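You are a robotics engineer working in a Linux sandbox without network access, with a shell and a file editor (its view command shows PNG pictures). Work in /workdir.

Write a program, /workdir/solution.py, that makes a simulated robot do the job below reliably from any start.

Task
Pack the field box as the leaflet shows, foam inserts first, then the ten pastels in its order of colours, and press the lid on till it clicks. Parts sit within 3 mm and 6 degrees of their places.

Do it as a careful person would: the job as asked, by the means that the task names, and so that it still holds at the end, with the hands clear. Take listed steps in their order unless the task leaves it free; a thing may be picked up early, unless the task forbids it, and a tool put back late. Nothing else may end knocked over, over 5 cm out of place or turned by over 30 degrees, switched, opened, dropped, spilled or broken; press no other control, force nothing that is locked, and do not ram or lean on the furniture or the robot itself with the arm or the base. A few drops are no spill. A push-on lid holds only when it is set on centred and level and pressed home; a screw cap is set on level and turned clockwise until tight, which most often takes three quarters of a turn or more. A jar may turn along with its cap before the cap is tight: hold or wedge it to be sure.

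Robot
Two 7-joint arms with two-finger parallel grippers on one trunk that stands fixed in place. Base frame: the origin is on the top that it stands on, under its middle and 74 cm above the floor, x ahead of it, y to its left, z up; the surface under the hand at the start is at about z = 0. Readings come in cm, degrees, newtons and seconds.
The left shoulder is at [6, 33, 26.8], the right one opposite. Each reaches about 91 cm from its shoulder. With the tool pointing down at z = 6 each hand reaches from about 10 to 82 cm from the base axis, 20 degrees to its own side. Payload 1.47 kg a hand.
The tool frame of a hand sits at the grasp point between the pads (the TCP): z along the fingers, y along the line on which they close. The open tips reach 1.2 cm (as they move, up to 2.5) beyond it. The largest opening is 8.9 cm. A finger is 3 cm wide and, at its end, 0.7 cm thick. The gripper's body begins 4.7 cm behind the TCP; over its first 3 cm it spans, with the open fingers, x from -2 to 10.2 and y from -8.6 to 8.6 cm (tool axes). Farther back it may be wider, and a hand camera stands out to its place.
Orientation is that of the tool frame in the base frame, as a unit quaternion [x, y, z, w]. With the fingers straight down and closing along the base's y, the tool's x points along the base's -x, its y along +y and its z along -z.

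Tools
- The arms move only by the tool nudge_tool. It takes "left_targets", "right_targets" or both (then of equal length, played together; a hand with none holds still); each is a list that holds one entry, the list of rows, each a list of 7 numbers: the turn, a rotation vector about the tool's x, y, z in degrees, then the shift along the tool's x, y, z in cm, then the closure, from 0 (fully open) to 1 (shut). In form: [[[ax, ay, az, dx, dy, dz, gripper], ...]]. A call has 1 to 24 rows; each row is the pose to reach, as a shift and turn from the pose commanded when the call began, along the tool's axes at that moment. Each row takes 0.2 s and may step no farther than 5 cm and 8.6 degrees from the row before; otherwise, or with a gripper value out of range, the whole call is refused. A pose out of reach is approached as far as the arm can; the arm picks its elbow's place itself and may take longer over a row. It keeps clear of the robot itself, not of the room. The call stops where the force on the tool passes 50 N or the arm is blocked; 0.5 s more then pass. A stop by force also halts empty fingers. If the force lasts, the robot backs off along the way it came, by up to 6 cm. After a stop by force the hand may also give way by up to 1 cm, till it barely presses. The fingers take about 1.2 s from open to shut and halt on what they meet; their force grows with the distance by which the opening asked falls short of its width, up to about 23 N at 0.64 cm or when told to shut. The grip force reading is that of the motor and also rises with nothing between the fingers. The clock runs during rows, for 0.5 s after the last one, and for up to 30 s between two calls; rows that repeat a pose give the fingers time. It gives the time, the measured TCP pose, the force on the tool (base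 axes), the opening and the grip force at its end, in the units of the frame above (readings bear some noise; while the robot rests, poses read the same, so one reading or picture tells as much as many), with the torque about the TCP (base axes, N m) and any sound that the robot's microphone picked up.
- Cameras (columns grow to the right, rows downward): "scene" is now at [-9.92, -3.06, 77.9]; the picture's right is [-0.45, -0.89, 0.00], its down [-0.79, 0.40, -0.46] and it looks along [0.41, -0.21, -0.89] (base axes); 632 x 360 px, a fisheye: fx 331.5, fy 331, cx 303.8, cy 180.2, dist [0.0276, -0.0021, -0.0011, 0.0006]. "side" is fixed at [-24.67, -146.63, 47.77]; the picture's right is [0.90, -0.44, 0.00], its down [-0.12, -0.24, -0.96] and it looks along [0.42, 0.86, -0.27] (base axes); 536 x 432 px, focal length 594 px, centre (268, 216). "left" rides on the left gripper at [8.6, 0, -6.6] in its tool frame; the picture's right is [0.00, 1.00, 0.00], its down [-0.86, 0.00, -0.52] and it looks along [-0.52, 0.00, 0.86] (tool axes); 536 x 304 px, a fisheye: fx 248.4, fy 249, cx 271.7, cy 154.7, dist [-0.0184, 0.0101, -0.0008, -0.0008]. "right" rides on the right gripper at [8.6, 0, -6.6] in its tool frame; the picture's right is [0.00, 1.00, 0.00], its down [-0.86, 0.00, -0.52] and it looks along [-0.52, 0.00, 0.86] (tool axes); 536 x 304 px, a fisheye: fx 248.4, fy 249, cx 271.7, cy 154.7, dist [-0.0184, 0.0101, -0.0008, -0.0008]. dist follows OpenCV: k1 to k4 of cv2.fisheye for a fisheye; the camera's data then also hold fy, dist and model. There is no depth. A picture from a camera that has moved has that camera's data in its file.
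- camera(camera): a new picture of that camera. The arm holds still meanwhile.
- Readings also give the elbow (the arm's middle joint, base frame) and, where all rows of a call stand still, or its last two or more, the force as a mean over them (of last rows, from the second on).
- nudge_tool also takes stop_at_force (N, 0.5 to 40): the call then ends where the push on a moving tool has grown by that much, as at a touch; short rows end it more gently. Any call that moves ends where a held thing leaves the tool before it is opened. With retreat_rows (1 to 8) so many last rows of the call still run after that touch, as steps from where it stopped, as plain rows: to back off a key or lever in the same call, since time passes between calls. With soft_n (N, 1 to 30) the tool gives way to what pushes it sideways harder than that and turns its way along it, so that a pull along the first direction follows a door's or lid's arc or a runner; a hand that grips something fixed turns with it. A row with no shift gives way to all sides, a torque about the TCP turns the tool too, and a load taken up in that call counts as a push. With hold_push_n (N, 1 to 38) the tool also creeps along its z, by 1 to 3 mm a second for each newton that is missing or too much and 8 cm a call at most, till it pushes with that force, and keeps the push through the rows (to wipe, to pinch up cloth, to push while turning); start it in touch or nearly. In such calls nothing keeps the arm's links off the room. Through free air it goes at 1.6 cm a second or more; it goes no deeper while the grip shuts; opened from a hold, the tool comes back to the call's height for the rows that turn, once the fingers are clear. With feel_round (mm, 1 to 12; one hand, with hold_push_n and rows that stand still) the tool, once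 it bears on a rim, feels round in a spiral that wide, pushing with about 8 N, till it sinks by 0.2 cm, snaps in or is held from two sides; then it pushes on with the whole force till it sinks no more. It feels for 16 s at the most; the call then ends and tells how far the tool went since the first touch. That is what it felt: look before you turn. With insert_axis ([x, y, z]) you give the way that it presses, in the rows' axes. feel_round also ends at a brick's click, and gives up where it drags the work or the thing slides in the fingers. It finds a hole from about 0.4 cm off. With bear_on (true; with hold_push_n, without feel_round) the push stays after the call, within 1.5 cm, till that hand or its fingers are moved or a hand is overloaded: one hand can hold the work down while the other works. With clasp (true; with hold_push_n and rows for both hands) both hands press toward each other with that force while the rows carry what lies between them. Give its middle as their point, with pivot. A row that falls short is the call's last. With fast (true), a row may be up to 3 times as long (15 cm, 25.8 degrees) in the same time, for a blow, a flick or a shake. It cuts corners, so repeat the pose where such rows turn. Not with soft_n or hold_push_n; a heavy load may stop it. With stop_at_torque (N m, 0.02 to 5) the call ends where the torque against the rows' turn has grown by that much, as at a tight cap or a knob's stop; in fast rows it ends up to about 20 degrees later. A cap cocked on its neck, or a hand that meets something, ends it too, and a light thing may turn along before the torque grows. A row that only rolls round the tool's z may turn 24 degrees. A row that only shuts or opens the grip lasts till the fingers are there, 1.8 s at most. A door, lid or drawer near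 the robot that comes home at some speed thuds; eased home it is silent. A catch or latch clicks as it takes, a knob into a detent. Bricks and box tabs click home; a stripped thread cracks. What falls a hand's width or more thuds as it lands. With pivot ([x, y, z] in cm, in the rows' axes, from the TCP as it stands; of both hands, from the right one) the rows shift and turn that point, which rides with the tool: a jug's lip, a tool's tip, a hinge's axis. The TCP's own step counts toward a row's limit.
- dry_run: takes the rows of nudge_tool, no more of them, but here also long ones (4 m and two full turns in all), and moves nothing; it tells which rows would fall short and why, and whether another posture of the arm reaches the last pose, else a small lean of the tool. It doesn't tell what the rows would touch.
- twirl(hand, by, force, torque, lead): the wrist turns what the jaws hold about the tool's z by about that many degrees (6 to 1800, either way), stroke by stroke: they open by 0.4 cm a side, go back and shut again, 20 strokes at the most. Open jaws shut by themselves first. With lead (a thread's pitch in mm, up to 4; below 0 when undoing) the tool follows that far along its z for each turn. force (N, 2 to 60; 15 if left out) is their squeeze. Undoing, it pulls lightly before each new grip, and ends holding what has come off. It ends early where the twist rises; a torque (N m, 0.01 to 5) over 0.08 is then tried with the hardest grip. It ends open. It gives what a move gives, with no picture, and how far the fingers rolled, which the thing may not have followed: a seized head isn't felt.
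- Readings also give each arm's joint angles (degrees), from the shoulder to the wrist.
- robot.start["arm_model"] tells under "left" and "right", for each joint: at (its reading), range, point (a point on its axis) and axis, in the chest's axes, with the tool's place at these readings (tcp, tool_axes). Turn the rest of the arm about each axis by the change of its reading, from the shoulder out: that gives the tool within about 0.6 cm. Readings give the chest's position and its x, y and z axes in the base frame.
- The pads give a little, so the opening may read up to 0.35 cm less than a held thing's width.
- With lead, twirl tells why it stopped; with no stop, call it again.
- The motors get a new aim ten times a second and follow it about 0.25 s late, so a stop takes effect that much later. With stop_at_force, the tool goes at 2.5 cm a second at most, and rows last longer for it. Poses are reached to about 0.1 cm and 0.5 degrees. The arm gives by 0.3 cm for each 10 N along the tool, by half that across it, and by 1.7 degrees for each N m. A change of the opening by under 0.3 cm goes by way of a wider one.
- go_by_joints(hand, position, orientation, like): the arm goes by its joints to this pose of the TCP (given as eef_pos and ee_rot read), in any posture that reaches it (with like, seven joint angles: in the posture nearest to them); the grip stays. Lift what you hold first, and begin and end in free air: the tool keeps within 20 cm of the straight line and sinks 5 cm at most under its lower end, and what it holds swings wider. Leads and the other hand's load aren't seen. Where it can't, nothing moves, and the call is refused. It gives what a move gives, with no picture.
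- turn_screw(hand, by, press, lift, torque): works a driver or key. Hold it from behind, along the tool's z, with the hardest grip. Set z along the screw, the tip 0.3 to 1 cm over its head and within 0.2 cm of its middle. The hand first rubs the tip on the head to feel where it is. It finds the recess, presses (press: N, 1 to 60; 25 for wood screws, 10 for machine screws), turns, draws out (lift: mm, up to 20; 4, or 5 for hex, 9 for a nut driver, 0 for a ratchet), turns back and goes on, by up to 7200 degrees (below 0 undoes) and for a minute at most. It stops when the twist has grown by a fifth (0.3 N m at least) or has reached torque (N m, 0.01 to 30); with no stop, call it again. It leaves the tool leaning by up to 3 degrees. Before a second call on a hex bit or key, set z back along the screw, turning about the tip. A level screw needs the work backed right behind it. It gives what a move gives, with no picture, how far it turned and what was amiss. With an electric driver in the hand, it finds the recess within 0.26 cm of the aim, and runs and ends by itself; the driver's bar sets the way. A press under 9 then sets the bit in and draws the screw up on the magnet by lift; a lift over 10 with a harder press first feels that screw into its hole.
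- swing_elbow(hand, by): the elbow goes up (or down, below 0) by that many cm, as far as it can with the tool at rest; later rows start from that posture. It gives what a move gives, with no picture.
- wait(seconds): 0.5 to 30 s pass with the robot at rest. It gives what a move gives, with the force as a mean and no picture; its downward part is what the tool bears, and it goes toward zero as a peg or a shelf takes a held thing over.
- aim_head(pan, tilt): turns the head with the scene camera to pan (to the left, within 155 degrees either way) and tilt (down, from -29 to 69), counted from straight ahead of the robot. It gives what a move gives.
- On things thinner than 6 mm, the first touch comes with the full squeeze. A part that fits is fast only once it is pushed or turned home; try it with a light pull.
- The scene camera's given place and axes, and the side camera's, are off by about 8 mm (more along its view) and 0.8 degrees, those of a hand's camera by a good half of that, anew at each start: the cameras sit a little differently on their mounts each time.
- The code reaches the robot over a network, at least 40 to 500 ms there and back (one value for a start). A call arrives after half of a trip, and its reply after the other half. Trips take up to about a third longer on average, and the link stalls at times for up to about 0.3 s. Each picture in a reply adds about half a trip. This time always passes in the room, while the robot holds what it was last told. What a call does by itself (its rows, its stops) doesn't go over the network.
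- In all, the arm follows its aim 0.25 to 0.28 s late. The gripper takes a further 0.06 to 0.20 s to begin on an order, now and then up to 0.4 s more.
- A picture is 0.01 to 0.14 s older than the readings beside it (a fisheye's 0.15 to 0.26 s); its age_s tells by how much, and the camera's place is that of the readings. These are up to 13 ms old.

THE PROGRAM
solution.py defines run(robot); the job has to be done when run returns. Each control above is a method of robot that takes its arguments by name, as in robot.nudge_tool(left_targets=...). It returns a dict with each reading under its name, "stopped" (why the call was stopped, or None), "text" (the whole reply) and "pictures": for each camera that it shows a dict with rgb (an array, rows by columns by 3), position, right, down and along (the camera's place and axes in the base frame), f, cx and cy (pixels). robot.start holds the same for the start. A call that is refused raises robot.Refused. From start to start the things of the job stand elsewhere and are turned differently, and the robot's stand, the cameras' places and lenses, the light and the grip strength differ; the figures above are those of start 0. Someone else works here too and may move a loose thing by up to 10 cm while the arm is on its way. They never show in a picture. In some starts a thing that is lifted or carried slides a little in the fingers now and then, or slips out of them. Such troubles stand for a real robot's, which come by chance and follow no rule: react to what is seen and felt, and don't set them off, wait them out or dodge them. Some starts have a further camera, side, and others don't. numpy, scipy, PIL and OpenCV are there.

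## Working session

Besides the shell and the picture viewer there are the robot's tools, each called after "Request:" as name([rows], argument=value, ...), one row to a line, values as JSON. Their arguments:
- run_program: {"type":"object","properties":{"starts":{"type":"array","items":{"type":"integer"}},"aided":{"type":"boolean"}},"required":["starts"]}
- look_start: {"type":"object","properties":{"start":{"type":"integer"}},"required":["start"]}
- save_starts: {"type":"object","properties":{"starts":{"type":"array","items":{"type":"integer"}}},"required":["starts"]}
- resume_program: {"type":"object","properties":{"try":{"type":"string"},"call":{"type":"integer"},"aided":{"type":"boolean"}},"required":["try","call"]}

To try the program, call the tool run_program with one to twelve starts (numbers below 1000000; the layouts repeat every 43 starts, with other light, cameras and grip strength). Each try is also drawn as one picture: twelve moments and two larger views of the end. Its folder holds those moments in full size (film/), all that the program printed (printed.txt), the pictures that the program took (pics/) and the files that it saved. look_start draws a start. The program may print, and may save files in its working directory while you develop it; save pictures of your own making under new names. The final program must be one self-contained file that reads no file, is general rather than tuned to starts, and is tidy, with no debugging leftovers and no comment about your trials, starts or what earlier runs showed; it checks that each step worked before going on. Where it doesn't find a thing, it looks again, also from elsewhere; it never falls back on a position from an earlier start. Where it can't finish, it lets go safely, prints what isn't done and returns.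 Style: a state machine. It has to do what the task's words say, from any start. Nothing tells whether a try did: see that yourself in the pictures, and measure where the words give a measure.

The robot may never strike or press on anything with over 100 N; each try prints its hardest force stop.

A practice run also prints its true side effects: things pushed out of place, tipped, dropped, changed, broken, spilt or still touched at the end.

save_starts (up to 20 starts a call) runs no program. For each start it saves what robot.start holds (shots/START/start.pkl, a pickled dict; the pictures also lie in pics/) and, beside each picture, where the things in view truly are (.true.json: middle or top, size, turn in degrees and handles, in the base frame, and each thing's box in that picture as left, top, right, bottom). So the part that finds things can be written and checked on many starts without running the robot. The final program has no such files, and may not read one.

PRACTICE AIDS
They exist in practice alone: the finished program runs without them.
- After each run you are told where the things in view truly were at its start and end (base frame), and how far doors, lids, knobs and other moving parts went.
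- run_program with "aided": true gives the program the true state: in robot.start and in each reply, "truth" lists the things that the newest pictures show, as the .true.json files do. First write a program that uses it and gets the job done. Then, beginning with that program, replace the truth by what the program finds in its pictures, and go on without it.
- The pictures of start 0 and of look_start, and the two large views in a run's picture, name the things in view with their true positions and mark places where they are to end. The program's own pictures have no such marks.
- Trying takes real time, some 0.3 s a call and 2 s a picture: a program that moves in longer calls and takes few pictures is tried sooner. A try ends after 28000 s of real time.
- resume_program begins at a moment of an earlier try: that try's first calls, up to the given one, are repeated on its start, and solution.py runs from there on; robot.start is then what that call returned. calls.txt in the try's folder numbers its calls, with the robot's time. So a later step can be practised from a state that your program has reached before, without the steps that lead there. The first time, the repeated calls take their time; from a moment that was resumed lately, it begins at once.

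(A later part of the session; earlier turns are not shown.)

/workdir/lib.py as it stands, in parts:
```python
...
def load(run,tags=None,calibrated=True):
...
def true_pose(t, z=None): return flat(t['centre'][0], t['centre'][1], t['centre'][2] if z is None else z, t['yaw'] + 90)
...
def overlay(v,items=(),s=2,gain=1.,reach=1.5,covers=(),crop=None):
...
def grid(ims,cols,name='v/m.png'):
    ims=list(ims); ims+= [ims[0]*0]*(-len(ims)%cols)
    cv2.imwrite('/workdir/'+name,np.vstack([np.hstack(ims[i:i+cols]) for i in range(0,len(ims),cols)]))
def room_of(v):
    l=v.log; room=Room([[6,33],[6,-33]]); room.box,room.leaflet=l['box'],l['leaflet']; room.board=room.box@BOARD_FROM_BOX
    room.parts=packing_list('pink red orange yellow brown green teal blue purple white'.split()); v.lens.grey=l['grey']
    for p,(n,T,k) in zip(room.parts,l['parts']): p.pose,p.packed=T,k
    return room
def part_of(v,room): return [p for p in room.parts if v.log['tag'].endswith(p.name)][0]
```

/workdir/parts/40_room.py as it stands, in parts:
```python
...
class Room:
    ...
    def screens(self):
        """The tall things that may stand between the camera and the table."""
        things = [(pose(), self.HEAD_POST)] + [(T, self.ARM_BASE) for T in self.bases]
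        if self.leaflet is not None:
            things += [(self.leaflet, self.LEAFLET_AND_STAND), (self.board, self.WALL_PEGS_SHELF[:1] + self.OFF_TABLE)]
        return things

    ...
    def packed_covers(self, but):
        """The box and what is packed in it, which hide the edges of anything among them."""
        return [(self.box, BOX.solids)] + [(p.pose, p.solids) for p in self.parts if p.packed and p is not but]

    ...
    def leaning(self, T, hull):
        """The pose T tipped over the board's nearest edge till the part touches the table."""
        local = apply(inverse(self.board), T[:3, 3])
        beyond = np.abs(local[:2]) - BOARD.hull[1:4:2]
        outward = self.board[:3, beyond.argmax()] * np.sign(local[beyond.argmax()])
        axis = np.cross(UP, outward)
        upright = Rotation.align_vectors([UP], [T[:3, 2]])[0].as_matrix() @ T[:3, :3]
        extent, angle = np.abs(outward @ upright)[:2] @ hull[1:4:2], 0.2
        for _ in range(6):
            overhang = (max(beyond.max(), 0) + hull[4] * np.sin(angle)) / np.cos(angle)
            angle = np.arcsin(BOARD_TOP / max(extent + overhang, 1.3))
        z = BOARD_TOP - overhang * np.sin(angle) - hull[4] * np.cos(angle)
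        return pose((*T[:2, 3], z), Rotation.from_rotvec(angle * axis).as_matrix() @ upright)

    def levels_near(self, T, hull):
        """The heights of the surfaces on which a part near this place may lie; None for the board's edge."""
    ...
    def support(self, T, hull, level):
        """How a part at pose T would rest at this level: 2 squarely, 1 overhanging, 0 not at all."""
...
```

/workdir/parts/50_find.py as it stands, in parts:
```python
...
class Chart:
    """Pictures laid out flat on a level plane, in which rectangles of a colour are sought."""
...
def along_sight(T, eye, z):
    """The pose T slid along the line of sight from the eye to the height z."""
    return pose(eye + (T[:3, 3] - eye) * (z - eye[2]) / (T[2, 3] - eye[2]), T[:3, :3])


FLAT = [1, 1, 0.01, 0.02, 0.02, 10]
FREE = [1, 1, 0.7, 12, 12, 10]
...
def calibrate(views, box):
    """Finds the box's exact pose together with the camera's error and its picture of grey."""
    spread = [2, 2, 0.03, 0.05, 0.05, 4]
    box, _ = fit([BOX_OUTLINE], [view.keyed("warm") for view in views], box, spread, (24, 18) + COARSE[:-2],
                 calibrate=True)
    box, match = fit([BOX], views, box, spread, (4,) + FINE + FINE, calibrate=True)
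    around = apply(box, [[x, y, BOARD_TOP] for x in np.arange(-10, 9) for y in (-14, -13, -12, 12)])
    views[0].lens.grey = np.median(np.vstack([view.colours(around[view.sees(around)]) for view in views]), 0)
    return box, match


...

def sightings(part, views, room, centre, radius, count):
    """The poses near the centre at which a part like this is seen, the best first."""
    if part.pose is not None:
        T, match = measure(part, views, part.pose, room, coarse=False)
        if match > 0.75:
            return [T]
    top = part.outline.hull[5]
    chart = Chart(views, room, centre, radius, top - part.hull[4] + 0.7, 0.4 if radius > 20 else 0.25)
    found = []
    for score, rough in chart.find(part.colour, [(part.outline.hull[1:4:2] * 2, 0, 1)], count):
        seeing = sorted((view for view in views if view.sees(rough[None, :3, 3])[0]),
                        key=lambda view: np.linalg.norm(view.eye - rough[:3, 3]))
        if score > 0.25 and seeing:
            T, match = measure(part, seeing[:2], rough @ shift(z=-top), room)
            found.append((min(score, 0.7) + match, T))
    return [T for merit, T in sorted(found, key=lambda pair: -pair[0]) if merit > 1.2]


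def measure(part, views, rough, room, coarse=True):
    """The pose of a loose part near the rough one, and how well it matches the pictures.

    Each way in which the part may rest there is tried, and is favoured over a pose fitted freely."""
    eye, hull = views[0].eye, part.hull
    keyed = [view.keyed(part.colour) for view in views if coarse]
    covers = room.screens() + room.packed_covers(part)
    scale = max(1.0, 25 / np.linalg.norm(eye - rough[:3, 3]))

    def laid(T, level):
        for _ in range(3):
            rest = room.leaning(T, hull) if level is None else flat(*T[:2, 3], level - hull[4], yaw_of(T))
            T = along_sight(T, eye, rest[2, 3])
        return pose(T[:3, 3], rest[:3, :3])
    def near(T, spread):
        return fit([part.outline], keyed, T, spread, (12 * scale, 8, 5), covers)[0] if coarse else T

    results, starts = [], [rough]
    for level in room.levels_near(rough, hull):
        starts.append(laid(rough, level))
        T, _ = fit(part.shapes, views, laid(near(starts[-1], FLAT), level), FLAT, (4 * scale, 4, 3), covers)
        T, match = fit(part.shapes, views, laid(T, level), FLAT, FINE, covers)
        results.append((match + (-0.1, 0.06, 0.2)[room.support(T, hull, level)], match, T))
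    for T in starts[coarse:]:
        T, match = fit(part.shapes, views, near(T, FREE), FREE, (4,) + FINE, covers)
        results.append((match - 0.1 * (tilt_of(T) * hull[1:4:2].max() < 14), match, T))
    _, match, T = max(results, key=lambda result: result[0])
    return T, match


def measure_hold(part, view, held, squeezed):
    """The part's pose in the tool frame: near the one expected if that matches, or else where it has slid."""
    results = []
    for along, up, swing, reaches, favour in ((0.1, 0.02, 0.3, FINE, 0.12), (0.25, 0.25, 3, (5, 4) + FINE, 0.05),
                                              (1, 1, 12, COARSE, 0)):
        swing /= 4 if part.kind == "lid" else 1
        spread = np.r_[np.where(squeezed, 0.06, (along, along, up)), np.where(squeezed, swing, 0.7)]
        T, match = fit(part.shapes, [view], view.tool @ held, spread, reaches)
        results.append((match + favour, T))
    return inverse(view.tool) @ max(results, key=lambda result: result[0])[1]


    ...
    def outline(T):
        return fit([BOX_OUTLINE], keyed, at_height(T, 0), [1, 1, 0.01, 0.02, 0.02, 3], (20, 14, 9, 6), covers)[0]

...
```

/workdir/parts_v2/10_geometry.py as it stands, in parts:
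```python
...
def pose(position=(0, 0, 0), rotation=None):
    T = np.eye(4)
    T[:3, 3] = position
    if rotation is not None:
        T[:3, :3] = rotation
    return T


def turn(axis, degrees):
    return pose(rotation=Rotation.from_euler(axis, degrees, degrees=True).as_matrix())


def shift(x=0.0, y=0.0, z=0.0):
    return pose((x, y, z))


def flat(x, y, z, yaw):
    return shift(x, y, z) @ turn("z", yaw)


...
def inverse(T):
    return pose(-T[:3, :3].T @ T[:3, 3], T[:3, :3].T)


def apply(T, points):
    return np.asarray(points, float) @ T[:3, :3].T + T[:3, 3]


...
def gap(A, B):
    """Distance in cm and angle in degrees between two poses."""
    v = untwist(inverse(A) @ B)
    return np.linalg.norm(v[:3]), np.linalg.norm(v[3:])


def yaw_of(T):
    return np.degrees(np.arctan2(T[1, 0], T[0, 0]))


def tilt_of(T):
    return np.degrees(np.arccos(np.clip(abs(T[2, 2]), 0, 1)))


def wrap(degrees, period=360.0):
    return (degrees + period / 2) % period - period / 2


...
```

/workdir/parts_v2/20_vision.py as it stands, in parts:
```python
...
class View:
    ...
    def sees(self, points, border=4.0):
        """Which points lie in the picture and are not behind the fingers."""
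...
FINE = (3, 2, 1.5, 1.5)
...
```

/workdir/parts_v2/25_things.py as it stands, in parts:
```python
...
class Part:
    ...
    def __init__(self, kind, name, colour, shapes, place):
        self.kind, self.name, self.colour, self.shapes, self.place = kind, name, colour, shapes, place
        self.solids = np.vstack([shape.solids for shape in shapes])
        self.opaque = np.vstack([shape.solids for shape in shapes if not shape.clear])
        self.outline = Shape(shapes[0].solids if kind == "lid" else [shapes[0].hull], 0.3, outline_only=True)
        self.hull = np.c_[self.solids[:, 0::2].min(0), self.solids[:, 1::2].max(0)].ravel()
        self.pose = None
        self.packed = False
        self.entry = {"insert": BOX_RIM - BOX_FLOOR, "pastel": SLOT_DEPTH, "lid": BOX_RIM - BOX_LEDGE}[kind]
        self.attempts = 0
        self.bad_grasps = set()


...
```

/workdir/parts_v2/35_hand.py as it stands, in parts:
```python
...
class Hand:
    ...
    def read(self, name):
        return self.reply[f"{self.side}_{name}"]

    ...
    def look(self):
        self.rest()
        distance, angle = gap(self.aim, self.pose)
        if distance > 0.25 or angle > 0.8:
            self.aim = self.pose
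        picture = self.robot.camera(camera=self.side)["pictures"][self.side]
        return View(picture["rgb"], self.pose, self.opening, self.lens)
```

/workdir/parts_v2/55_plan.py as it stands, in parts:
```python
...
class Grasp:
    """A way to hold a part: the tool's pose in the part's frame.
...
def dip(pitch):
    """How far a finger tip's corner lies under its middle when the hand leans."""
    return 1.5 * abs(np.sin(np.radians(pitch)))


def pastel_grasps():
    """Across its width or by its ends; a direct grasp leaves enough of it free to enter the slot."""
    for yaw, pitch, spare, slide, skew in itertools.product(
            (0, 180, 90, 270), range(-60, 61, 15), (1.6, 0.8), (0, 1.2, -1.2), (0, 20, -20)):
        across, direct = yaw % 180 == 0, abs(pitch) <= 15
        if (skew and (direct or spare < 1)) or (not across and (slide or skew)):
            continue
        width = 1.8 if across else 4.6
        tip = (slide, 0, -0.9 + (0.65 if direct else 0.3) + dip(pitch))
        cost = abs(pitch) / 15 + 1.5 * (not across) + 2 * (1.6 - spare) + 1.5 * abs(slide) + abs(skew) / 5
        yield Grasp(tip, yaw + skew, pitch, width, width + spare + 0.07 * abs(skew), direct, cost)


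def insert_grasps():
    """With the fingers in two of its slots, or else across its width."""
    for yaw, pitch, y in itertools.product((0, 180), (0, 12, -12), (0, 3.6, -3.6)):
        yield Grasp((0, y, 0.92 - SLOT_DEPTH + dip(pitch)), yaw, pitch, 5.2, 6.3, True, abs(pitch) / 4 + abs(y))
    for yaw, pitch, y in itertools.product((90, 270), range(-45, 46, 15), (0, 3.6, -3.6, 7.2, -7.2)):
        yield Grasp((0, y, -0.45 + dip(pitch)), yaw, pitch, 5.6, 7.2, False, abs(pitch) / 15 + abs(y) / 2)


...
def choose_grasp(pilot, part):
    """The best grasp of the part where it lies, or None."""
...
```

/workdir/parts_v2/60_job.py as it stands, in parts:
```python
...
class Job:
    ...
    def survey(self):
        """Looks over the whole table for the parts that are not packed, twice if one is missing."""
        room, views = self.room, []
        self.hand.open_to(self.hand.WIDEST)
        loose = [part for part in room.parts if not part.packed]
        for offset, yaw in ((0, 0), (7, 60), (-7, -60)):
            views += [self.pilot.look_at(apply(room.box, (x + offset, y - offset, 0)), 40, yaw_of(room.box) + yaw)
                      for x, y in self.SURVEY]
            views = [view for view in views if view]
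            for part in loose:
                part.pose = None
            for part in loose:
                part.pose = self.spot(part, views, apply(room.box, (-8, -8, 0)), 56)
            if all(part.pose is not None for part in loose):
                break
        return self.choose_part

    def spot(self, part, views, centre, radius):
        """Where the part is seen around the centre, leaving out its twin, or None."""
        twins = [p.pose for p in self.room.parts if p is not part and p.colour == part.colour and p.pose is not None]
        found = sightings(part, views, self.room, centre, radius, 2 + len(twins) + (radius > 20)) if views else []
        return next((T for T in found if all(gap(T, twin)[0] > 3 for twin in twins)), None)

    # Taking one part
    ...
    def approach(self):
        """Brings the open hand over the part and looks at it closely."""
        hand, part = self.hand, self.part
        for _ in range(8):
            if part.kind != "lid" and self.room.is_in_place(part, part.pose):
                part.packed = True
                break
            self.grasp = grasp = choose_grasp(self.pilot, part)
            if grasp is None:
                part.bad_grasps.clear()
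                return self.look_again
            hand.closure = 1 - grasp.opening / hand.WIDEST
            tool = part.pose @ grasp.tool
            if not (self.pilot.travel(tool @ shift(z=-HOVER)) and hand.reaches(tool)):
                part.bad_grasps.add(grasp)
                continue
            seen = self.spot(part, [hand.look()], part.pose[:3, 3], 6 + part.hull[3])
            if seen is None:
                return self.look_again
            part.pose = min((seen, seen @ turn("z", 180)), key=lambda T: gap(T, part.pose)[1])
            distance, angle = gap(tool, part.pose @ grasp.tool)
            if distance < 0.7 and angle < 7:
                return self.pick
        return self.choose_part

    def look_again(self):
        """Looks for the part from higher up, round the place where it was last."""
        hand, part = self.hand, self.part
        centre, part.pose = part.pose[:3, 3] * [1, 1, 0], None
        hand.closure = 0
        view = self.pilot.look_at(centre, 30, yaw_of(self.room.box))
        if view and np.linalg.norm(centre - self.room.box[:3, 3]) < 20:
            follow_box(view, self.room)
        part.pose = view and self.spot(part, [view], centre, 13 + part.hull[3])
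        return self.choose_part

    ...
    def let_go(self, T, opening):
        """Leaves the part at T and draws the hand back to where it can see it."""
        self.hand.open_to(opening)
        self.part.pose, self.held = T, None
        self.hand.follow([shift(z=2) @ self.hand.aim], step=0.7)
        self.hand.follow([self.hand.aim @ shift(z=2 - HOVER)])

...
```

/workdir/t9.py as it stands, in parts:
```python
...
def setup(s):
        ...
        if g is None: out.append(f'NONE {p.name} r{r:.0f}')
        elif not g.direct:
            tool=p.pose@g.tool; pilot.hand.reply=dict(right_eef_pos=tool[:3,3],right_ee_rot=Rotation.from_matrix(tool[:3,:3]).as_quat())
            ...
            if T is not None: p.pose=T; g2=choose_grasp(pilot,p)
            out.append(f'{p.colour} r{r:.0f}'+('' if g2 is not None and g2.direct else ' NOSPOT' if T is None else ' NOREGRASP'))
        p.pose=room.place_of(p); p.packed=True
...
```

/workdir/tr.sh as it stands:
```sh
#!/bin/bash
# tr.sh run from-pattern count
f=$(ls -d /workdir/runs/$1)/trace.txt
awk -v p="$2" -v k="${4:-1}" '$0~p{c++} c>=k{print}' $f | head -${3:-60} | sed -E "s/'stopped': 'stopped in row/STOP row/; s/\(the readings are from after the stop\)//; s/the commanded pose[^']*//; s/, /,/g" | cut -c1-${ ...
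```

```bash
cd /workdir && sleep 20; cat o1.txt; cat > t21.py <<'E'
exec(open('lib.py').read())
import sys
ims=[]
_fit=fit
def fit(shapes,views,T,spread,*a,**k):
    r=_fit(shapes,views,T,spread,*a,**k)
    if not shapes[0].outline_only and r[1]>0.3 and a[0][-1]==1.5: print('   ', 'FLAT' if spread is FLAT else 'FREE', r[0][:3,3], round(tilt_of(r[0]),1), round(r[1],2))
    return r
_find=Chart.find
def find(self,*a,**k):
    r=_find(self,*a,**k); print('  chart',[(round(float(s),2),T[:2,3]) for s,T in r]); return r
Chart.find=find
for a in sys.argv[1:]:
    run,i=a.split(':'); v=load(run,[int(i)])[0]; L=pickle.load(open(f'runs/{run}/log.pkl','rb'))['log']
    room=room_of(v); p=part_of(v,room); l=v.log
    ts=[t for t in l['truth'] if (p.colour if p.kind=='pastel' else p.kind) in t['name']]
    t=min(ts,key=lambda t:np.linalg.norm(np.array(t['centre'])[:2]-v.tool[:2,3]))
    prior=dict((n,T) for n,T,k in L[v.i-1]['parts'])[p.name] if l['tag'].startswith('approach') else None
    print(v.i,p.name,t['centre'],t['tilt'],t['yaw'],'prior',None if prior is None else (prior[:3,3],round(tilt_of(prior)),round(yaw_of(prior))))
    p.pose=prior; est=prior if prior is not None else true_pose(t)
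    s=sightings(p,[v],room,est[:3,3],6+p.hull[3],2)
    ims+= [overlay(v,[(p.shapes[0],s[0] if s else est)],1.5,gain=1.5)]
grid(ims,2)
E
python3 t21.py 015_start20:51 015_start26:51 015_start26:52 015_start26:53
```

```text
012_start33 40 approach teal pastel err [ 0.07  0.27 -0.47] tilt 3.6 0 dyaw 0.2
012_start33 47 approach blue pastel err [-0.01  0.   -0.03] tilt 17.8 17 dyaw -2.1
012_start33 48 approach blue pastel err [-0.04  0.06 -0.02] tilt 18.1 17 dyaw -1.7
012_start33 49 approach blue pastel err [ 0.13 -0.03 -0.21] tilt 15.4 17 dyaw -1.3
015_start10 10 approach back foam insert err [-0.06 -0.   -0.03] tilt 9.1 9 dyaw 0.1
015_start14 15 approach front foam insert err [-0.06  0.06  0.04] tilt 4.4 4 dyaw 0.0
015_start14 29 approach orange pastel err [ 0.06  0.04 -0.06] tilt 14.2 14 dyaw -0.5
015_start14 30 approach orange pastel err [ 0.25  0.17 -0.02] tilt 15.2 14 dyaw -0.2
015_start39 10 approach back foam insert err [0.02 0.01 0.04] tilt 5.2 5 dyaw -0.5
015_start39 13 approach front foam insert err [-0.05 -0.04  0.02] tilt 6.3 6 dyaw -0.2
015_start39 14 look_again front foam insert err [ 0.01 -0.07  0.03] tilt 6.3 6 dyaw -0.4
015_start39 15 approach front foam insert err [-0.02 -0.03  0.02] tilt 6.3 6 dyaw -0.2
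53 [0.03 0.03 0.02 0.  ] [0.07 0.07 0.05 0.4 ] 46.551114320755005
51 blue pastel [85.7, -36.5, 0.9] 90 -160.0 prior (array([ 85.98, -36.49,   0.9 ]), 0, 161)
    FLAT [ 86.06 -36.66   0.88] 0.0 0.83
    FLAT [ 85.86 -36.59   1.88] 0.0 0.65
    FLAT [ 85.74 -36.4    1.32] 15.7 0.51
    FREE [ 86.07 -36.65   1.02] 2.1 0.83
    FREE [ 86.07 -36.65   1.01] 2.1 0.83
    FREE [ 85.88 -36.68   2.17] 1.3 0.62
    FREE [ 85.82 -36.35   1.76] 21.1 0.58
51 teal pastel [16.8, -28.7, 1.8] 24 88.0 prior (array([ 16.76, -28.62,   0.9 ]), 0, -180)
    FLAT [ 16.65 -28.73   0.88] 0.0 0.46
    FLAT [ 17.95 -28.7    1.88] 0.0 0.45
    FLAT [ 18.37 -28.57   1.97] 38.1 0.53
    FREE [ 16.73 -28.77   0.9 ] 1.7 0.48
    FREE [ 16.7  -28.77   0.88] 1.7 0.48
    FREE [ 18.15 -28.63   1.81] 4.5 0.5
    FREE [ 18.85 -28.58   2.32] 36.8 0.66
  chart [(0.9, array([ 17.88, -28.75])), (0.28, array([ 18.88, -30.25]))]
    FLAT [ 16.65 -28.73   0.88] 0.0 0.46
    FLAT [ 18.52 -28.71   1.88] 0.0 0.43
    FLAT [ 19.03 -28.65   2.4 ] 37.3 0.62
    FREE [ 17.07 -28.72   1.12] 2.4 0.52
    FREE [ 18.17 -28.79   1.66] 1.7 0.39
    FREE [ 17.17 -28.76   1.7 ] 42.6 0.83
    FLAT [ 15.69 -30.02   0.88] 0.0 0.32
    FREE [ 16.81 -30.05   1.7 ] 1.0 0.41
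    FREE [ 17.57 -30.08   2.21] 9.9 0.49
    FREE [ 19.31 -30.16   3.26] 42.8 0.47
52 teal pastel [16.8, -28.7, 1.8] 24 88.0 prior None
  chart [(0.86, array([ 17.42, -28.83])), (0.28, array([ 18.42, -27.33]))]
    FLAT [ 16.78 -28.74   0.88] 0.0 0.76
    FLAT [ 17.43 -28.68   1.88] 0.0 0.78
    FLAT [ 17.93 -28.69   2.38] 37.6 0.86
    FREE [ 16.68 -28.73   0.72] 3.1 0.81
    FREE [ 17.3  -28.7    1.63] 1.1 0.77
    FREE [ 16.51 -28.71   1.26] 23.0 1.0
    FLAT [ 17.69 -27.46   1.88] 0.0 0.31
    FLAT [ 18.76 -27.36   2.36] 50.3 0.43
    FREE [ 17.5  -27.4    1.18] 18.5 0.44
    FREE [ 18.01 -27.34   2.16] 16.3 0.43
    FREE [ 18.37 -27.33   2.44] 52.1 0.46
53 teal pastel [16.8, -28.7, 1.8] 24 88.0 prior (array([ 17.44, -28.69,   1.9 ]), 0, -2)
    FLAT [ 15.65 -28.66   0.88] 0.0 0.44
    FLAT [ 16.9  -28.72   1.88] 0.0 0.56
    FLAT [ 17.16 -28.57   1.66] 36.4 0.62
    FREE [ 17.25 -28.79   2.08] 5.2 0.67
    FREE [ 16.64 -28.71   1.48] 7.1 0.63
    FREE [ 17.23 -28.79   2.07] 5.2 0.65
    FREE [ 17.04 -28.64   1.8 ] 37.9 0.79
  chart [(0.82, array([ 18.06, -28.82])), (0.31, array([ 17.31, -27.32]))]
    FLAT [ 16.68 -28.69   0.88] 0.0 0.49
    FLAT [ 18.55 -28.71   1.88] 0.0 0.46
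    FLAT [ 19.04 -28.91   2.3 ] 39.1 0.58
    FREE [ 17.8  -28.72   1.56] 3.7 0.67
    FREE [ 18.44 -28.7    1.7 ] 4.1 0.46
    FREE [ 17.03 -28.7    1.65] 41.2 0.79
    FLAT [ 17.64 -27.19   2.36] 50.3 0.43
    FREE [ 16.56 -27.28   1.48] 3.4 0.34
    FREE [ 17.7  -27.22   2.24] 10.6 0.43
    FREE [ 18.39 -27.22   2.66] 49.5 0.37
```

View /workdir/v/m.png

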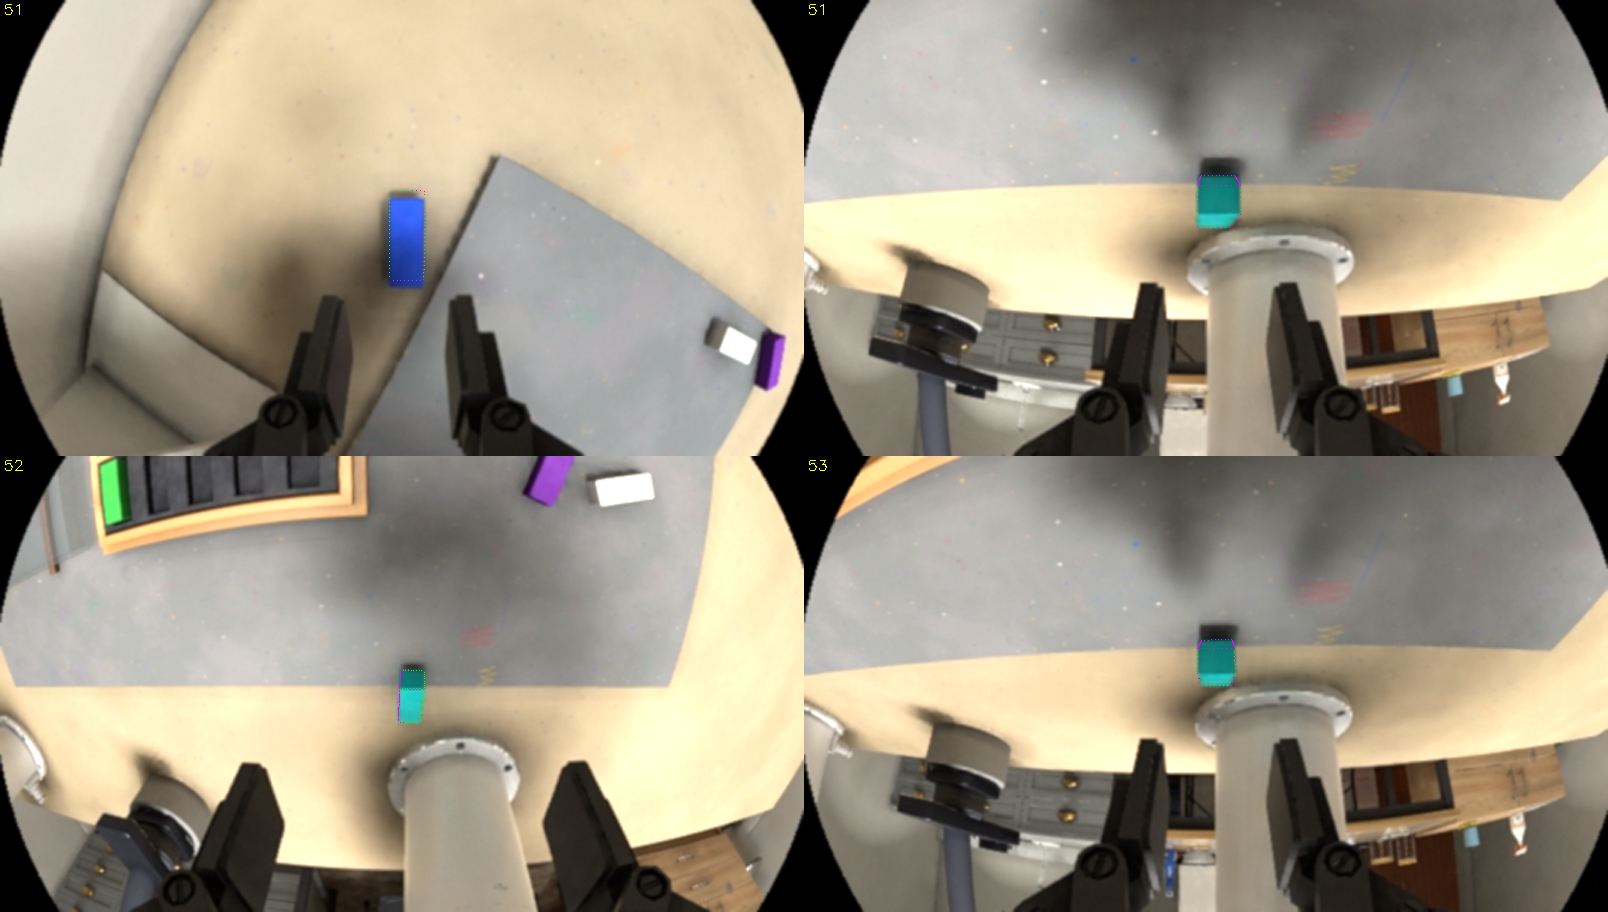

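```bash
cd /workdir && python3 - <<'E'
p='parts/40_room.py'; s=open(p).read()
s=s.replace("overhang = (max(beyond.max(), 0) + hull[4] * np.sin(angle)) / np.cos(angle)","overhang = max(beyond.max() + hull[4] * np.sin(angle), 0) / np.cos(angle)")
open(p,'w').write(s)
p='parts/50_find.py'; s=open(p).read()
s=s.replace("room, coarse=False)","room)").replace("room, coarse=True)","room)").replace(" for view in views if coarse]"," for view in views]").replace("covers)[0] if coarse else T","covers)[0]")
s=s.replace("for T in starts[coarse:]:","for T in starts:").replace("if match > 0.75:\n            return [T]","if match > 0.8:\n            return [T]")
open(p,'w').write(s)
E
(python3 t25.py 012_start33 015_start10 015_start14 015_start39 > o1.txt 2>&1 &) ; python3 t25.py 015_start20 015_start26 015_start41 > o2.txt 2>&1; sleep 25; cat o1.txt o2.txt
```

```text
012_start33 40 approach teal pastel err [ 0.06  0.18 -0.31] tilt 88.6 0 dyaw -0.6
012_start33 47 approach blue pastel err [-0.01  0.01 -0.03] tilt 17.9 17 dyaw -2.1
012_start33 48 approach blue pastel err [-0.04  0.06 -0.02] tilt 18.1 17 dyaw -1.8
012_start33 49 approach blue pastel err [ 0.14 -0.03 -0.22] tilt 15.4 17 dyaw -1.4
015_start10 10 approach back foam insert err [-0.06 -0.   -0.03] tilt 9.1 9 dyaw 0.1
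015_start14 15 approach front foam insert err [-0.06  0.06  0.04] tilt 4.4 4 dyaw 0.0
015_start14 29 approach orange pastel err [ 0.06  0.04 -0.06] tilt 14.2 14 dyaw -0.5
015_start14 30 approach orange pastel err [ 0.02  0.01 -0.06] tilt 14.1 14 dyaw -0.2
015_start39 10 approach back foam insert err [0.02 0.01 0.04] tilt 5.2 5 dyaw -0.5
015_start39 13 approach front foam insert err [-0.05 -0.04  0.02] tilt 6.3 6 dyaw -0.2
015_start39 14 look_again front foam insert err [ 0.01 -0.07  0.03] tilt 6.3 6 dyaw -0.4
015_start39 15 approach front foam insert err [-0.02 -0.03  0.02] tilt 6.3 6 dyaw -0.2
53 [0.03 0.03 0.02 0.  ] [0.06 0.07 0.05 0.32] 57.18605947494507
015_start20 10 approach back foam insert err [-0.07  0.02 -0.01] tilt 4.1 4 dyaw 0.5
015_start20 13 approach front foam insert err [-0.01 -0.01 -0.01] tilt 6.0 6 dyaw 0.6
015_start26 13 approach front foam insert err [ 0.01 -0.01 -0.04] tilt 5.3 5 dyaw 0.6
015_start26 48 approach teal pastel err [ 0.04 -0.01 -0.1 ] tilt 22.3 24 dyaw -2.3
015_start26 49 approach teal pastel err [ 0.05  0.03 -0.09] tilt 22.7 24 dyaw -0.0
015_start26 50 approach teal pastel err [ 0.04 -0.02 -0.1 ] tilt 22.6 24 dyaw -0.3
015_start26 51 approach teal pastel err [-1.29 -0.03 -0.81] tilt 21.7 24 dyaw -2.1
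015_start26 52 look_again teal pastel err [-0.13  0.04 -0.16] tilt 21.5 24 dyaw -0.6
015_start26 53 approach teal pastel err [ 0.84 -0.01  0.14] tilt 15.8 24 dyaw -0.4
015_start26 54 look_again teal pastel err [-0.1   0.06 -0.15] tilt 21.7 24 dyaw -0.7
015_start26 57 approach teal pastel err [-0.04  0.07 -0.13] tilt 21.7 24 dyaw -0.6
015_start41 10 approach back foam insert NONE [14.2, -24.0, 1.6] 5
015_start41 61 approach lid err [ 0.05 -0.01  0.03] tilt 4.6 4 dyaw -0.1
60 [0.03 0.03 0.02 0.  ] [0.1  0.05 0.1  1.45] 52.140620470047
```

```bash
cd /workdir && python3 t21.py 012_start33:40 015_start41:10
```

```text
40 teal pastel [51.8, -42.0, 1.9] 0 -176.0 prior (array([ 51.84, -41.9 ,   1.69]), 13, 91)
    FLAT [ 51.99 -41.5    0.88] 0.0 0.76
    FLAT [ 51.8  -42.04   1.88] 0.0 0.81
    FLAT [ 52.11 -41.75   1.52] 50.3 0.34
    FREE [ 51.87 -41.77   1.5 ] 2.1 0.91
    FREE [ 51.88 -41.72   1.41] 3.7 1.0
    FREE [ 51.86 -41.76   1.48] 3.3 1.0
    FREE [ 51.86 -41.82   1.59] 88.6 0.91
10 back foam insert [14.2, -24.0, 1.6] 5 -2.0 prior (array([ 14.31, -23.95,   1.61]), 5, 88)
    FLAT [ 14.58 -24.08   1.8 ] 0.0 0.33
    FLAT [ 14.26 -24.04   1.56] 4.7 0.79
    FREE [ 14.73 -24.05   1.7 ] 4.1 0.52
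    FREE [ 14.73 -24.05   1.7 ] 4.1 0.52
    FREE [ 14.73 -24.05   1.7 ] 4.1 0.52
  chart [(1.23, array([ 15.51, -24.  ])), (0.63, array([ 21.76, -18.25]))]
    FLAT [ 14.74 -24.05   1.59] 4.8 0.37
    FREE [ 14.73 -24.06   1.7 ] 4.1 0.53
    FREE [ 15.11 -24.07   1.79] 3.5 0.49
    FREE [ 14.73 -24.06   1.7 ] 4.1 0.53
```

View /workdir/v/m.png

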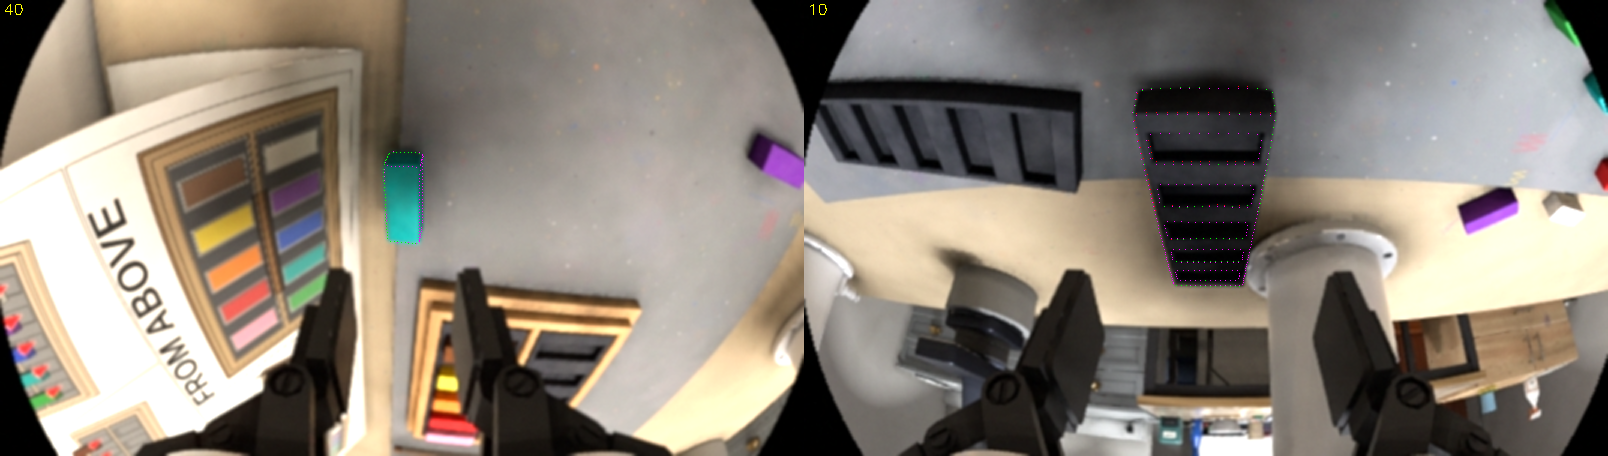

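```bash
cd /workdir && python3 - <<'E'
p='parts/50_find.py'; s=open(p).read()
a=s.index('def sightings('); b=s.index('def measure_hold(')
s=s[:a]+'''def nearest_views(views, T):
    """The two nearest of the pictures that show the place T."""
    seeing = [view for view in views if view.sees(T[None, :3, 3])[0]]
    return sorted(seeing, key=lambda view: np.linalg.norm(view.eye - T[:3, 3]))[:2]


def sightings(part, views, room, centre, radius, count):
    """The poses near the centre at which a part like this is seen, the best first."""
    top = part.outline.hull[5]
    chart = Chart(views, room, centre, radius, top - part.hull[4] + 0.7, 0.4 if radius > 20 else 0.25)
    found = []
    for score, rough in chart.find(part.colour, [(part.outline.hull[1:4:2] * 2, 0, 1)], count):
        if score > 0.25 and nearest_views(views, rough):
            T, match = measure(part, nearest_views(views, rough), rough @ shift(z=-top), room)
            found.append((min(score, 0.7) + match, T))
    return [T for merit, T in sorted(found, key=lambda pair: -pair[0]) if merit > 1.2]


def confirm(part, view, room):
    """The part's exact pose if a new picture shows it about where it was before, or else None."""
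    for earlier in (part.seen_in[:1], []):
        T, match = measure(part, [view] + earlier, part.pose, room, by_colour=part.kind == "pastel")
        if match > 0.75:
            return T
    return None


def measure(part, views, rough, room, by_colour=True):
    """The pose of a loose part near the rough one, and how well it matches the pictures.

    Each way in which the part may rest there is tried, and is favoured over a pose fitted freely."""
    eye, hull = views[0].eye, part.hull
    keyed = [view.keyed(part.colour) for view in views if by_colour]
    covers = room.screens() + room.packed_covers(part)
    scale = max(1.0, 25 / np.linalg.norm(eye - rough[:3, 3]))

    def laid(T, level):
        for _ in range(3):
            rest = room.leaning(T, hull) if level is None else flat(*T[:2, 3], level - hull[4], yaw_of(T))
            T = along_sight(T, eye, rest[2, 3])
        return pose(T[:3, 3], rest[:3, :3])

    def outlined(T, spread):
        return fit([part.outline], keyed, T, spread, (12 * scale, 8, 5), covers)[0] if keyed else T

    results, starts = [], [rough]
    for level in room.levels_near(rough, hull):
        starts.append(laid(rough, level))
        T, _ = fit(part.shapes, views, laid(outlined(starts[-1], FLAT), level), FLAT, (5, 4, 3), covers)
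        T, match = fit(part.shapes, views, laid(T, level), FLAT, FINE, covers)
        results.append((match + (-0.1, 0.08, 0.2)[room.support(T, hull, level)], match, T))
    for T in starts:
        T, match = fit(part.shapes, views, outlined(T, FREE), FREE, (4,) + FINE, covers)
        if tilt_of(T) < 55:
            results.append((match - 0.12 * (tilt_of(T) * hull[1:4:2].max() < 14), match, T))
    _, match, T = max(results, key=lambda result: result[0])
    return T, match


'''+s[b:]
open(p,'w').write(s)
p='parts/25_things.py'; s=open(p).read()
s=s.replace("        self.pose = None\n        self.packed","        self.pose = None\n        self.seen_in = []\n        self.packed")
open(p,'w').write(s)
p='parts/60_job.py'; s=open(p).read()
s=s.replace('''            for part in loose:
                part.pose = self.spot(part, views, apply(room.box, (-8, -8, 0)), 56)
''','''            for part in loose:
                self.spot(part, views, apply(room.box, (-8, -8, 0)), 56)
''')
s=s.replace('''        """Where the part is seen around the centre, leaving out its twin, or None."""
''','''        """Seeks the part around the centre, leaving out its twin; its pose becomes None if it is not seen."""
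''')
s=s.replace('''        return next((T for T in found if all(gap(T, twin)[0] > 3 for twin in twins)), None)
''','''        part.pose = next((T for T in found if all(gap(T, twin)[0] > 3 for twin in twins)), None)
        part.seen_in = [] if part.pose is None else nearest_views(views, part.pose)
''')
s=s.replace('''            seen = self.spot(part, [hand.look()], part.pose[:3, 3], 6 + part.hull[3])
            if seen is None:
                return self.look_again
            part.pose = min((seen, seen @ turn("z", 180)), key=lambda T: gap(T, part.pose)[1])
            distance, angle = gap(tool, part.pose @ grasp.tool)
''','''            seen = confirm(part, hand.look(), self.room)
            if seen is None:
                return self.look_again
            part.pose = seen
            distance, angle = gap(tool, part.pose @ grasp.tool)
''')
s=s.replace('''        part.pose = view and self.spot(part, [view], centre, 13 + part.hull[3])
''','''        self.spot(part, [view] if view else [], centre, 13 + part.hull[3])
''')
s=s.replace("        self.part.pose, self.held = T, None\n","        self.part.pose, self.part.seen_in, self.held = T, [], None\n")
open(p,'w').write(s)
E
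cat > t25.py <<'E'
# survey then confirm() on approach views: error vs truth
exec(open('lib.py').read())
import sys
E=[];S=[];t0=time.time()
def report(run,v,p,T,t,what,out):
    if T is None: print(run,v.i,p.name,what,'NONE',t['centre'],t['tilt']); return
    e=apply(T,[0,0,(p.hull[4]+p.hull[5])/2])-t['centre']; tt=min(t['tilt']%90,90-t['tilt']%90)
    out.append(np.r_[e,tilt_of(T)-tt])
    if np.abs(e).max()>(.2 if what=='close' else .4) or abs(tilt_of(T)-tt)>3: print(run,v.i,p.name,what,'err',e,'tilt',round(tilt_of(T),1),tt,'dyaw',round(wrap(yaw_of(T)-t['yaw'],90),1))
for run in sys.argv[1:]:
    sv=load(run,['survey'])[:4]; seen=set(); first={}
    for v in load(run,['approach']):
        room=room_of(v); p=part_of(v,room); l=v.log; sv[0].lens.grey=v.lens.grey
        ts=[t for t in l['truth'] if (p.colour if p.kind=='pastel' else p.kind) in t['name']]
        if not ts: continue
        t=min(ts,key=lambda t:np.linalg.norm(np.array(t['centre'])[:2]-v.tool[:2,3])); c=np.array(t['centre'])
        key=(p.name,tuple(v.tool[:3,3].round(0)))
        if key in seen: continue
        seen.add(key)
        if p.name not in first:
            r0=room_of(sv[0]); s=sightings(p,sv,r0,c,8+p.hull[3],2); s=[T for T in s if np.linalg.norm(T[:2,3]-c[:2])<3]
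            first[p.name]=(c,s[0] if s else None); report(run,v,p,first[p.name][1],t,'survey',S)
        if np.abs(first[p.name][0]-c).max()>.15 or first[p.name][1] is None: continue
        p.pose=first[p.name][1]; p.seen_in=nearest_views(sv,p.pose)
        report(run,v,p,confirm(p,v,room),t,'close',E)
for E in (S,E): E=np.abs(E); print(len(E),np.median(E,0),np.percentile(E,90,axis=0),time.time()-t0)
E
(python3 t25.py 012_start33 015_start10 015_start14 015_start39 > o1.txt 2>&1 &) ; python3 t25.py 015_start20 015_start26 015_start41 > o2.txt 2>&1; sleep 25; cat o1.txt o2.txt
```

```text
012_start33 40 teal pastel survey err [ 0.01  0.05 -0.1 ] tilt 10.1 0 dyaw -1.0
012_start33 48 blue pastel close err [-0.02 -0.01 -0.06] tilt 13.5 17 dyaw -1.4
012_start33 64 lid survey err [ 0.23  0.67 -0.85] tilt 0.0 0 dyaw 0.3
012_start33 64 lid close NONE [43.3, 0.5, 4.5] 0
015_start14 23 red pastel survey err [-0.16  0.09  0.31] tilt 13.5 0 dyaw 2.0
28 [0.04 0.05 0.02 0.  ] [0.1  0.11 0.08 0.51] 158.0868604183197
33 [0.02 0.03 0.02 0.  ] [0.05 0.06 0.05 0.4 ] 158.0881049633026
39 [0.04 0.04 0.02 0.  ] [0.13 0.08 0.04 0.12] 201.5698823928833
47 [0.02 0.02 0.02 0.  ] [0.09 0.05 0.05 0.57] 201.5714635848999
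```

```bash
cd /workdir && sed -i 's/measure(part, \[view\] + earlier, part.pose/measure(part, earlier + [view], part.pose/; s/    scale = max(1.0, 25 \/ np.linalg.norm(eye - rough\[:3, 3\]))/    scale = max(1.0, 25 \/ np.linalg.norm(views[-1].eye - rough[:3, 3]))/' parts/50_find.py && (python3 t25.py 012_start33 015_start14 > o1.txt 2>&1 &) ; cat > t26.py <<'E'
exec(open('t9.py').read().split("if __name__")[0])
pilot=setup(14); room=pilot.room
p=[p for p in room.parts if p.colour=='white'][0]
print(p.pose, apply(inverse(room.board),p.pose[:3,3]), yaw_of(p.pose)-yaw_of(room.board))
for q in room.parts:
    if q.pose is not None: print(q.name, apply(inverse(p.pose),q.pose[:3,3]))
print(choose_grasp(pilot,p))
E
python3 t26.py; ./tr.sh 015_start14 '===== approach white' 12; sleep 60; cat o1.txt
```

```text
[[ -0.64   0.77   0.    77.9 ]
 [ -0.77  -0.64   0.   -55.5 ]
 [  0.     0.     1.     0.9 ]
 [  0.     0.     0.     1.  ]] [ -1.43 -39.32   0.9 ] -175.00000000000003
back foam insert [  3.63 -67.18   0.9 ]
front foam insert [ 13.45 -40.93   0.6 ]
pink pastel [-13.63   4.88   0.  ]
red pastel [-19.95  -6.56   0.  ]
orange pastel [ 11.23 -48.54   0.6 ]
yellow pastel [12.53  0.47  0.  ]
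brown pastel [  8.51 -22.75   1.  ]
green pastel [ -2.2  -23.52   1.  ]
teal pastel [ 15.15 -32.06   0.  ]
blue pastel [-14.13 -16.3    1.  ]
purple pastel [  4.59 -15.73   1.  ]
white pastel [-0.  0.  0.]
lid [-13.05 -63.95   0.95]
None
# ===== approach white pastel
# -> look_again cpu 0.6 fits []
# ===== look_again white pastel
433 710.5 nudge  p[75.49,-58.73,20.28] f[0.6,-0.6,0.1] w8.86 m[-0.01,0.02,0.02] 
435 look #60 look_again white pastel
# -> choose_part cpu 1.3 fits [0.35 0.45 0.35 0.45]
# ===== choose_part white pastel
# -> approach cpu 0.0 fits []
# ===== approach white pastel
# -> look_again cpu 0.5 fits []
# ===== look_again white pastel
436 714.8 nudge  p[75.27,-58.47,19.68] f[0.0,0.0,0.5] w8.86 m[0.03,0.05,0.0] 
```

```bash
cd /workdir && cat o1.txt; python3 - <<'E'
p='parts/55_plan.py'; s=open(p).read()
a=s.index('def pastel_grasps('); b=s.index('def insert_grasps(')
s=s[:a]+'''def pastel_grasps():
    """Across its width or by its ends; a direct grasp leaves enough of it free to enter the slot."""
    for yaw, pitch, spare, slide, skew, shallow in itertools.product(
            (0, 180, 90, 270), range(-60, 61, 15), (1.6, 0.8), (0, 1, -1), (0, 20, -20), (False, True)):
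        across, direct = yaw % 180 == 0, abs(pitch) <= 15
        if (skew and (direct or spare < 1 or not across)) or (shallow and abs(pitch) > 30):
            continue
        width, sideways = (1.8, (1.2 * slide, 0)) if across else (4.6, (0, 0.7 * slide))
        height = 1.2 if shallow else 0.8 if direct else 0.3
        cost = (abs(pitch) / 15 + 1.5 * (not across) + 2 * (1.6 - spare) + 2 * abs(slide) + abs(skew) / 5
                + 5 * shallow)
        yield Grasp((*sideways, height - 0.9 + dip(pitch)), yaw + skew, pitch, width,
                    width + spare + 0.07 * abs(skew), direct, cost)


'''+s[b:]
open(p,'w').write(s)
s=open('t9.py').read()
s=s.replace("        elif not g.direct:","        elif g.direct and g.cost>3.5: out.append(f'({p.colour} c{g.cost:.1f})')\n        elif not g.direct:").replace("f'{p.colour} r{r:.0f}'+","f'{p.colour} r{r:.0f} c{g.cost:.0f}'+")
open('t9.py','w').write(s)
E
(python3 t9.py 0 > o1.txt 2>&1 &) ; python3 t9.py 1 > o2.txt 2>&1; sleep 20; cat o1.txt o2.txt
```

```text
0 brown r13 c2
2 black r14 c4
4 yellow r15 c2; teal r16 c3
6 white r15 c6
8 pink r16 c3; (red c9.5)
10 pink r10 c4; blue r14 c2
12 orange r15 c4; (brown c4.6)
14 pink r86 c3; red r80 c2; (white c7.5)
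16 (blue c4.5)
18 pink r15 c6
20 (black c6.6); (orange c4.6); blue r80 c7
22 (black c6.6)
24 purple r15 c6
26 (brown c4.5); teal r12 c4
30 red r15 c3
32 teal r16 c3; purple r16 c4
34 red r20 c4; (yellow c9.5); white r12 c4
38 pink r15 c3; purple r17 c2
42 (orange c8.0)
257.9878966808319

1 yellow r13 c2
3 brown r14 c2; blue r16 c7
5 yellow r15 c4
7 purple r18 c4
11 black r20 c1; yellow r13 c4
13 orange r14 c3; (purple c4.6)
15 (black c6.6)
17 (black c6.6)
19 orange r14 c2
21 (green c4.1)
23 pink r16 c6; yellow r20 c2
25 (black c6.6); blue r13 c2
29 black r17 c2
31 black r19 c2
35 pink r14 c2
37 red r13 c4; orange r13 c2; (blue c9.5)
39 black r18 c4; green r80 c4
41 black r12 c4; purple r14 c4; (white c4.5)
245.0165696144104
```

```bash
cd /workdir && cat > t27.py <<'E'
exec(open('lib.py').read())
import sys
for run in sys.argv[1:]:
    L=pickle.load(open(f'runs/{run}/log.pkl','rb'))['log']
    for i,l in enumerate(L):
        if not l['tag'].startswith(('take_aim','set_down')) or l['held0'] is None: continue
        name=l['tag'].split()[1]; key='insert' if 'insert' in l['tag'] else name
        T0=l['tool']@l['held0']
        if key=='lid': T0=T0@shift(z=2.65)
        t=min([t for t in l['truth'] if key in t['name']],key=lambda t:np.linalg.norm(np.array(t['centre'])-T0[:3,3]))
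        e=(t['centre']-T0[:3,3])
        tt=min(t['tilt']%90,90-t['tilt']%90)
        if np.abs(e).max()>.15 or abs(tt-tilt_of(T0))>1.6: print(run,i,l['tag'],'slide(tool)',e@l['tool'][:3,:3],'down(tool)',-l['tool'][2,:3],'tilt',round(tilt_of(T0)),tt,'dyaw',round(wrap(t['yaw']-yaw_of(T0),90),1),'w',l['opening'])
E
python3 t27.py 015_start20 015_start26 015_start41 015_start14 012_start33 015_start10 015_start39
```

```text
015_start20 14 take_aim front foam insert slide(tool) [-0.05 -0.09  0.18] down(tool) [-0.2   0.    0.98] tilt 0 4 dyaw 0.3 w 5.26
015_start20 37 set_down brown pastel slide(tool) [ 0.09 -0.03  0.12] down(tool) [-0.04  0.    1.  ] tilt 0 2 dyaw -0.1 w 1.8
015_start20 39 take_aim brown pastel slide(tool) [-0.02 -0.05  0.44] down(tool) [-0.  0.  1.] tilt 0 3 dyaw 0.1 w 1.8
015_start20 40 set_down brown pastel slide(tool) [-0.21  0.04  0.65] down(tool) [-0.07  0.    1.  ] tilt 0 7 dyaw 0.3 w 1.8
015_start20 49 take_aim teal pastel slide(tool) [ 0.14  0.07 -0.02] down(tool) [ 0.03 -0.    1.  ] tilt 0 2 dyaw 0.3 w 1.8
015_start20 54 take_aim blue pastel slide(tool) [0.04 0.02 0.18] down(tool) [-0. -0.  1.] tilt 0 0 dyaw -24.9 w 1.8
015_start20 61 take_aim white pastel slide(tool) [ 0.04 -0.03  0.42] down(tool) [-0. -0.  1.] tilt 0 1 dyaw 0.5 w 1.78
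015_start26 19 take_aim pink pastel slide(tool) [ 0.15  0.02 -0.05] down(tool) [0.24 0.   0.97] tilt 0 1 dyaw -0.1 w 1.77
015_start26 20 take_aim pink pastel slide(tool) [ 0.16  0.06 -0.06] down(tool) [ 0.23 -0.    0.97] tilt 0 1 dyaw -0.2 w 1.77
015_start26 27 take_aim orange pastel slide(tool) [ 0.17 -0.04 -0.11] down(tool) [0.28 0.   0.96] tilt 0 1 dyaw -0.8 w 4.61
015_start26 58 take_aim teal pastel slide(tool) [-1.05  0.02  0.42] down(tool) [0.25 0.   0.97] tilt 0 24 dyaw -0.2 w 1.79
015_start41 11 set_down back foam insert slide(tool) [ 0.11 -0.03  1.13] down(tool) [0.51 0.   0.86] tilt 1 11 dyaw 0.0 w 5.63
015_start14 16 take_aim front foam insert slide(tool) [ 0.15 -0.    0.29] down(tool) [-0.01  0.    1.  ] tilt 0 1 dyaw 0.3 w 5.28
015_start14 26 take_aim red pastel slide(tool) [-0.08 -0.01  0.19] down(tool) [ 0. -0.  1.] tilt 0 0 dyaw 25.8 w 1.83
015_start14 31 take_aim orange pastel slide(tool) [ 0.4   0.01 -0.32] down(tool) [ 0.26 -0.    0.97] tilt 0 20 dyaw -0.1 w 1.79
015_start14 32 take_aim orange pastel slide(tool) [ 0.1   0.05 -0.14] down(tool) [-0.09 -0.01  1.  ] tilt 0 1 dyaw -0.1 w 1.79
015_start14 33 take_aim orange pastel slide(tool) [ 0.17  0.03 -0.18] down(tool) [-0.1  0.   1. ] tilt 0 0 dyaw -0.2 w 1.79
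015_start14 40 take_aim brown pastel slide(tool) [ 0.1   0.02 -0.09] down(tool) [0.04 0.01 1.  ] tilt 0 2 dyaw -0.4 w 1.8
012_start33 30 set_down yellow pastel slide(tool) [ 0.16  0.05 -0.16] down(tool) [ 0.31 -0.01  0.95] tilt 0 1 dyaw -0.5 w 1.79
012_start33 43 set_down teal pastel slide(tool) [ 0.16  0.05 -0.17] down(tool) [-0.26 -0.01  0.97] tilt 0 4 dyaw -1.1 w 4.63
012_start33 51 set_down blue pastel slide(tool) [ 0.29 -0.02 -0.27] down(tool) [0.29 0.   0.96] tilt 0 2 dyaw 0.5 w 4.6
012_start33 57 set_down purple pastel slide(tool) [ 0.16  0.02 -0.17] down(tool) [ 0.06 -0.    1.  ] tilt 0 1 dyaw -0.0 w 1.8
012_start33 68 set_down lid slide(tool) [ 0.37  0.06 -0.39] down(tool) [0.04 0.   1.  ] tilt 0 2 dyaw -0.1 w 1.44
012_start33 72 set_down lid slide(tool) [ 0.33  0.04 -0.38] down(tool) [ 0.04 -0.    1.  ] tilt 0 3 dyaw -0.3 w 1.38
012_start33 76 set_down lid slide(tool) [ 0.4   0.04 -0.49] down(tool) [ 0.04 -0.01  1.  ] tilt 0 2 dyaw -0.1 w 1.41
012_start33 80 set_down lid slide(tool) [ 0.38  0.1  -0.37] down(tool) [0.03 0.   1.  ] tilt 0 2 dyaw -0.3 w 1.45
015_start39 11 take_aim back foam insert slide(tool) [ 0.03 -0.05 -0.07] down(tool) [-0. -0.  1.] tilt 0 2 dyaw -0.0 w 5.25
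015_start39 28 set_down front foam insert slide(tool) [-0.25 -0.01  0.1 ] down(tool) [ 0.5  -0.    0.86] tilt 0 0 dyaw -0.2 w 5.65
```

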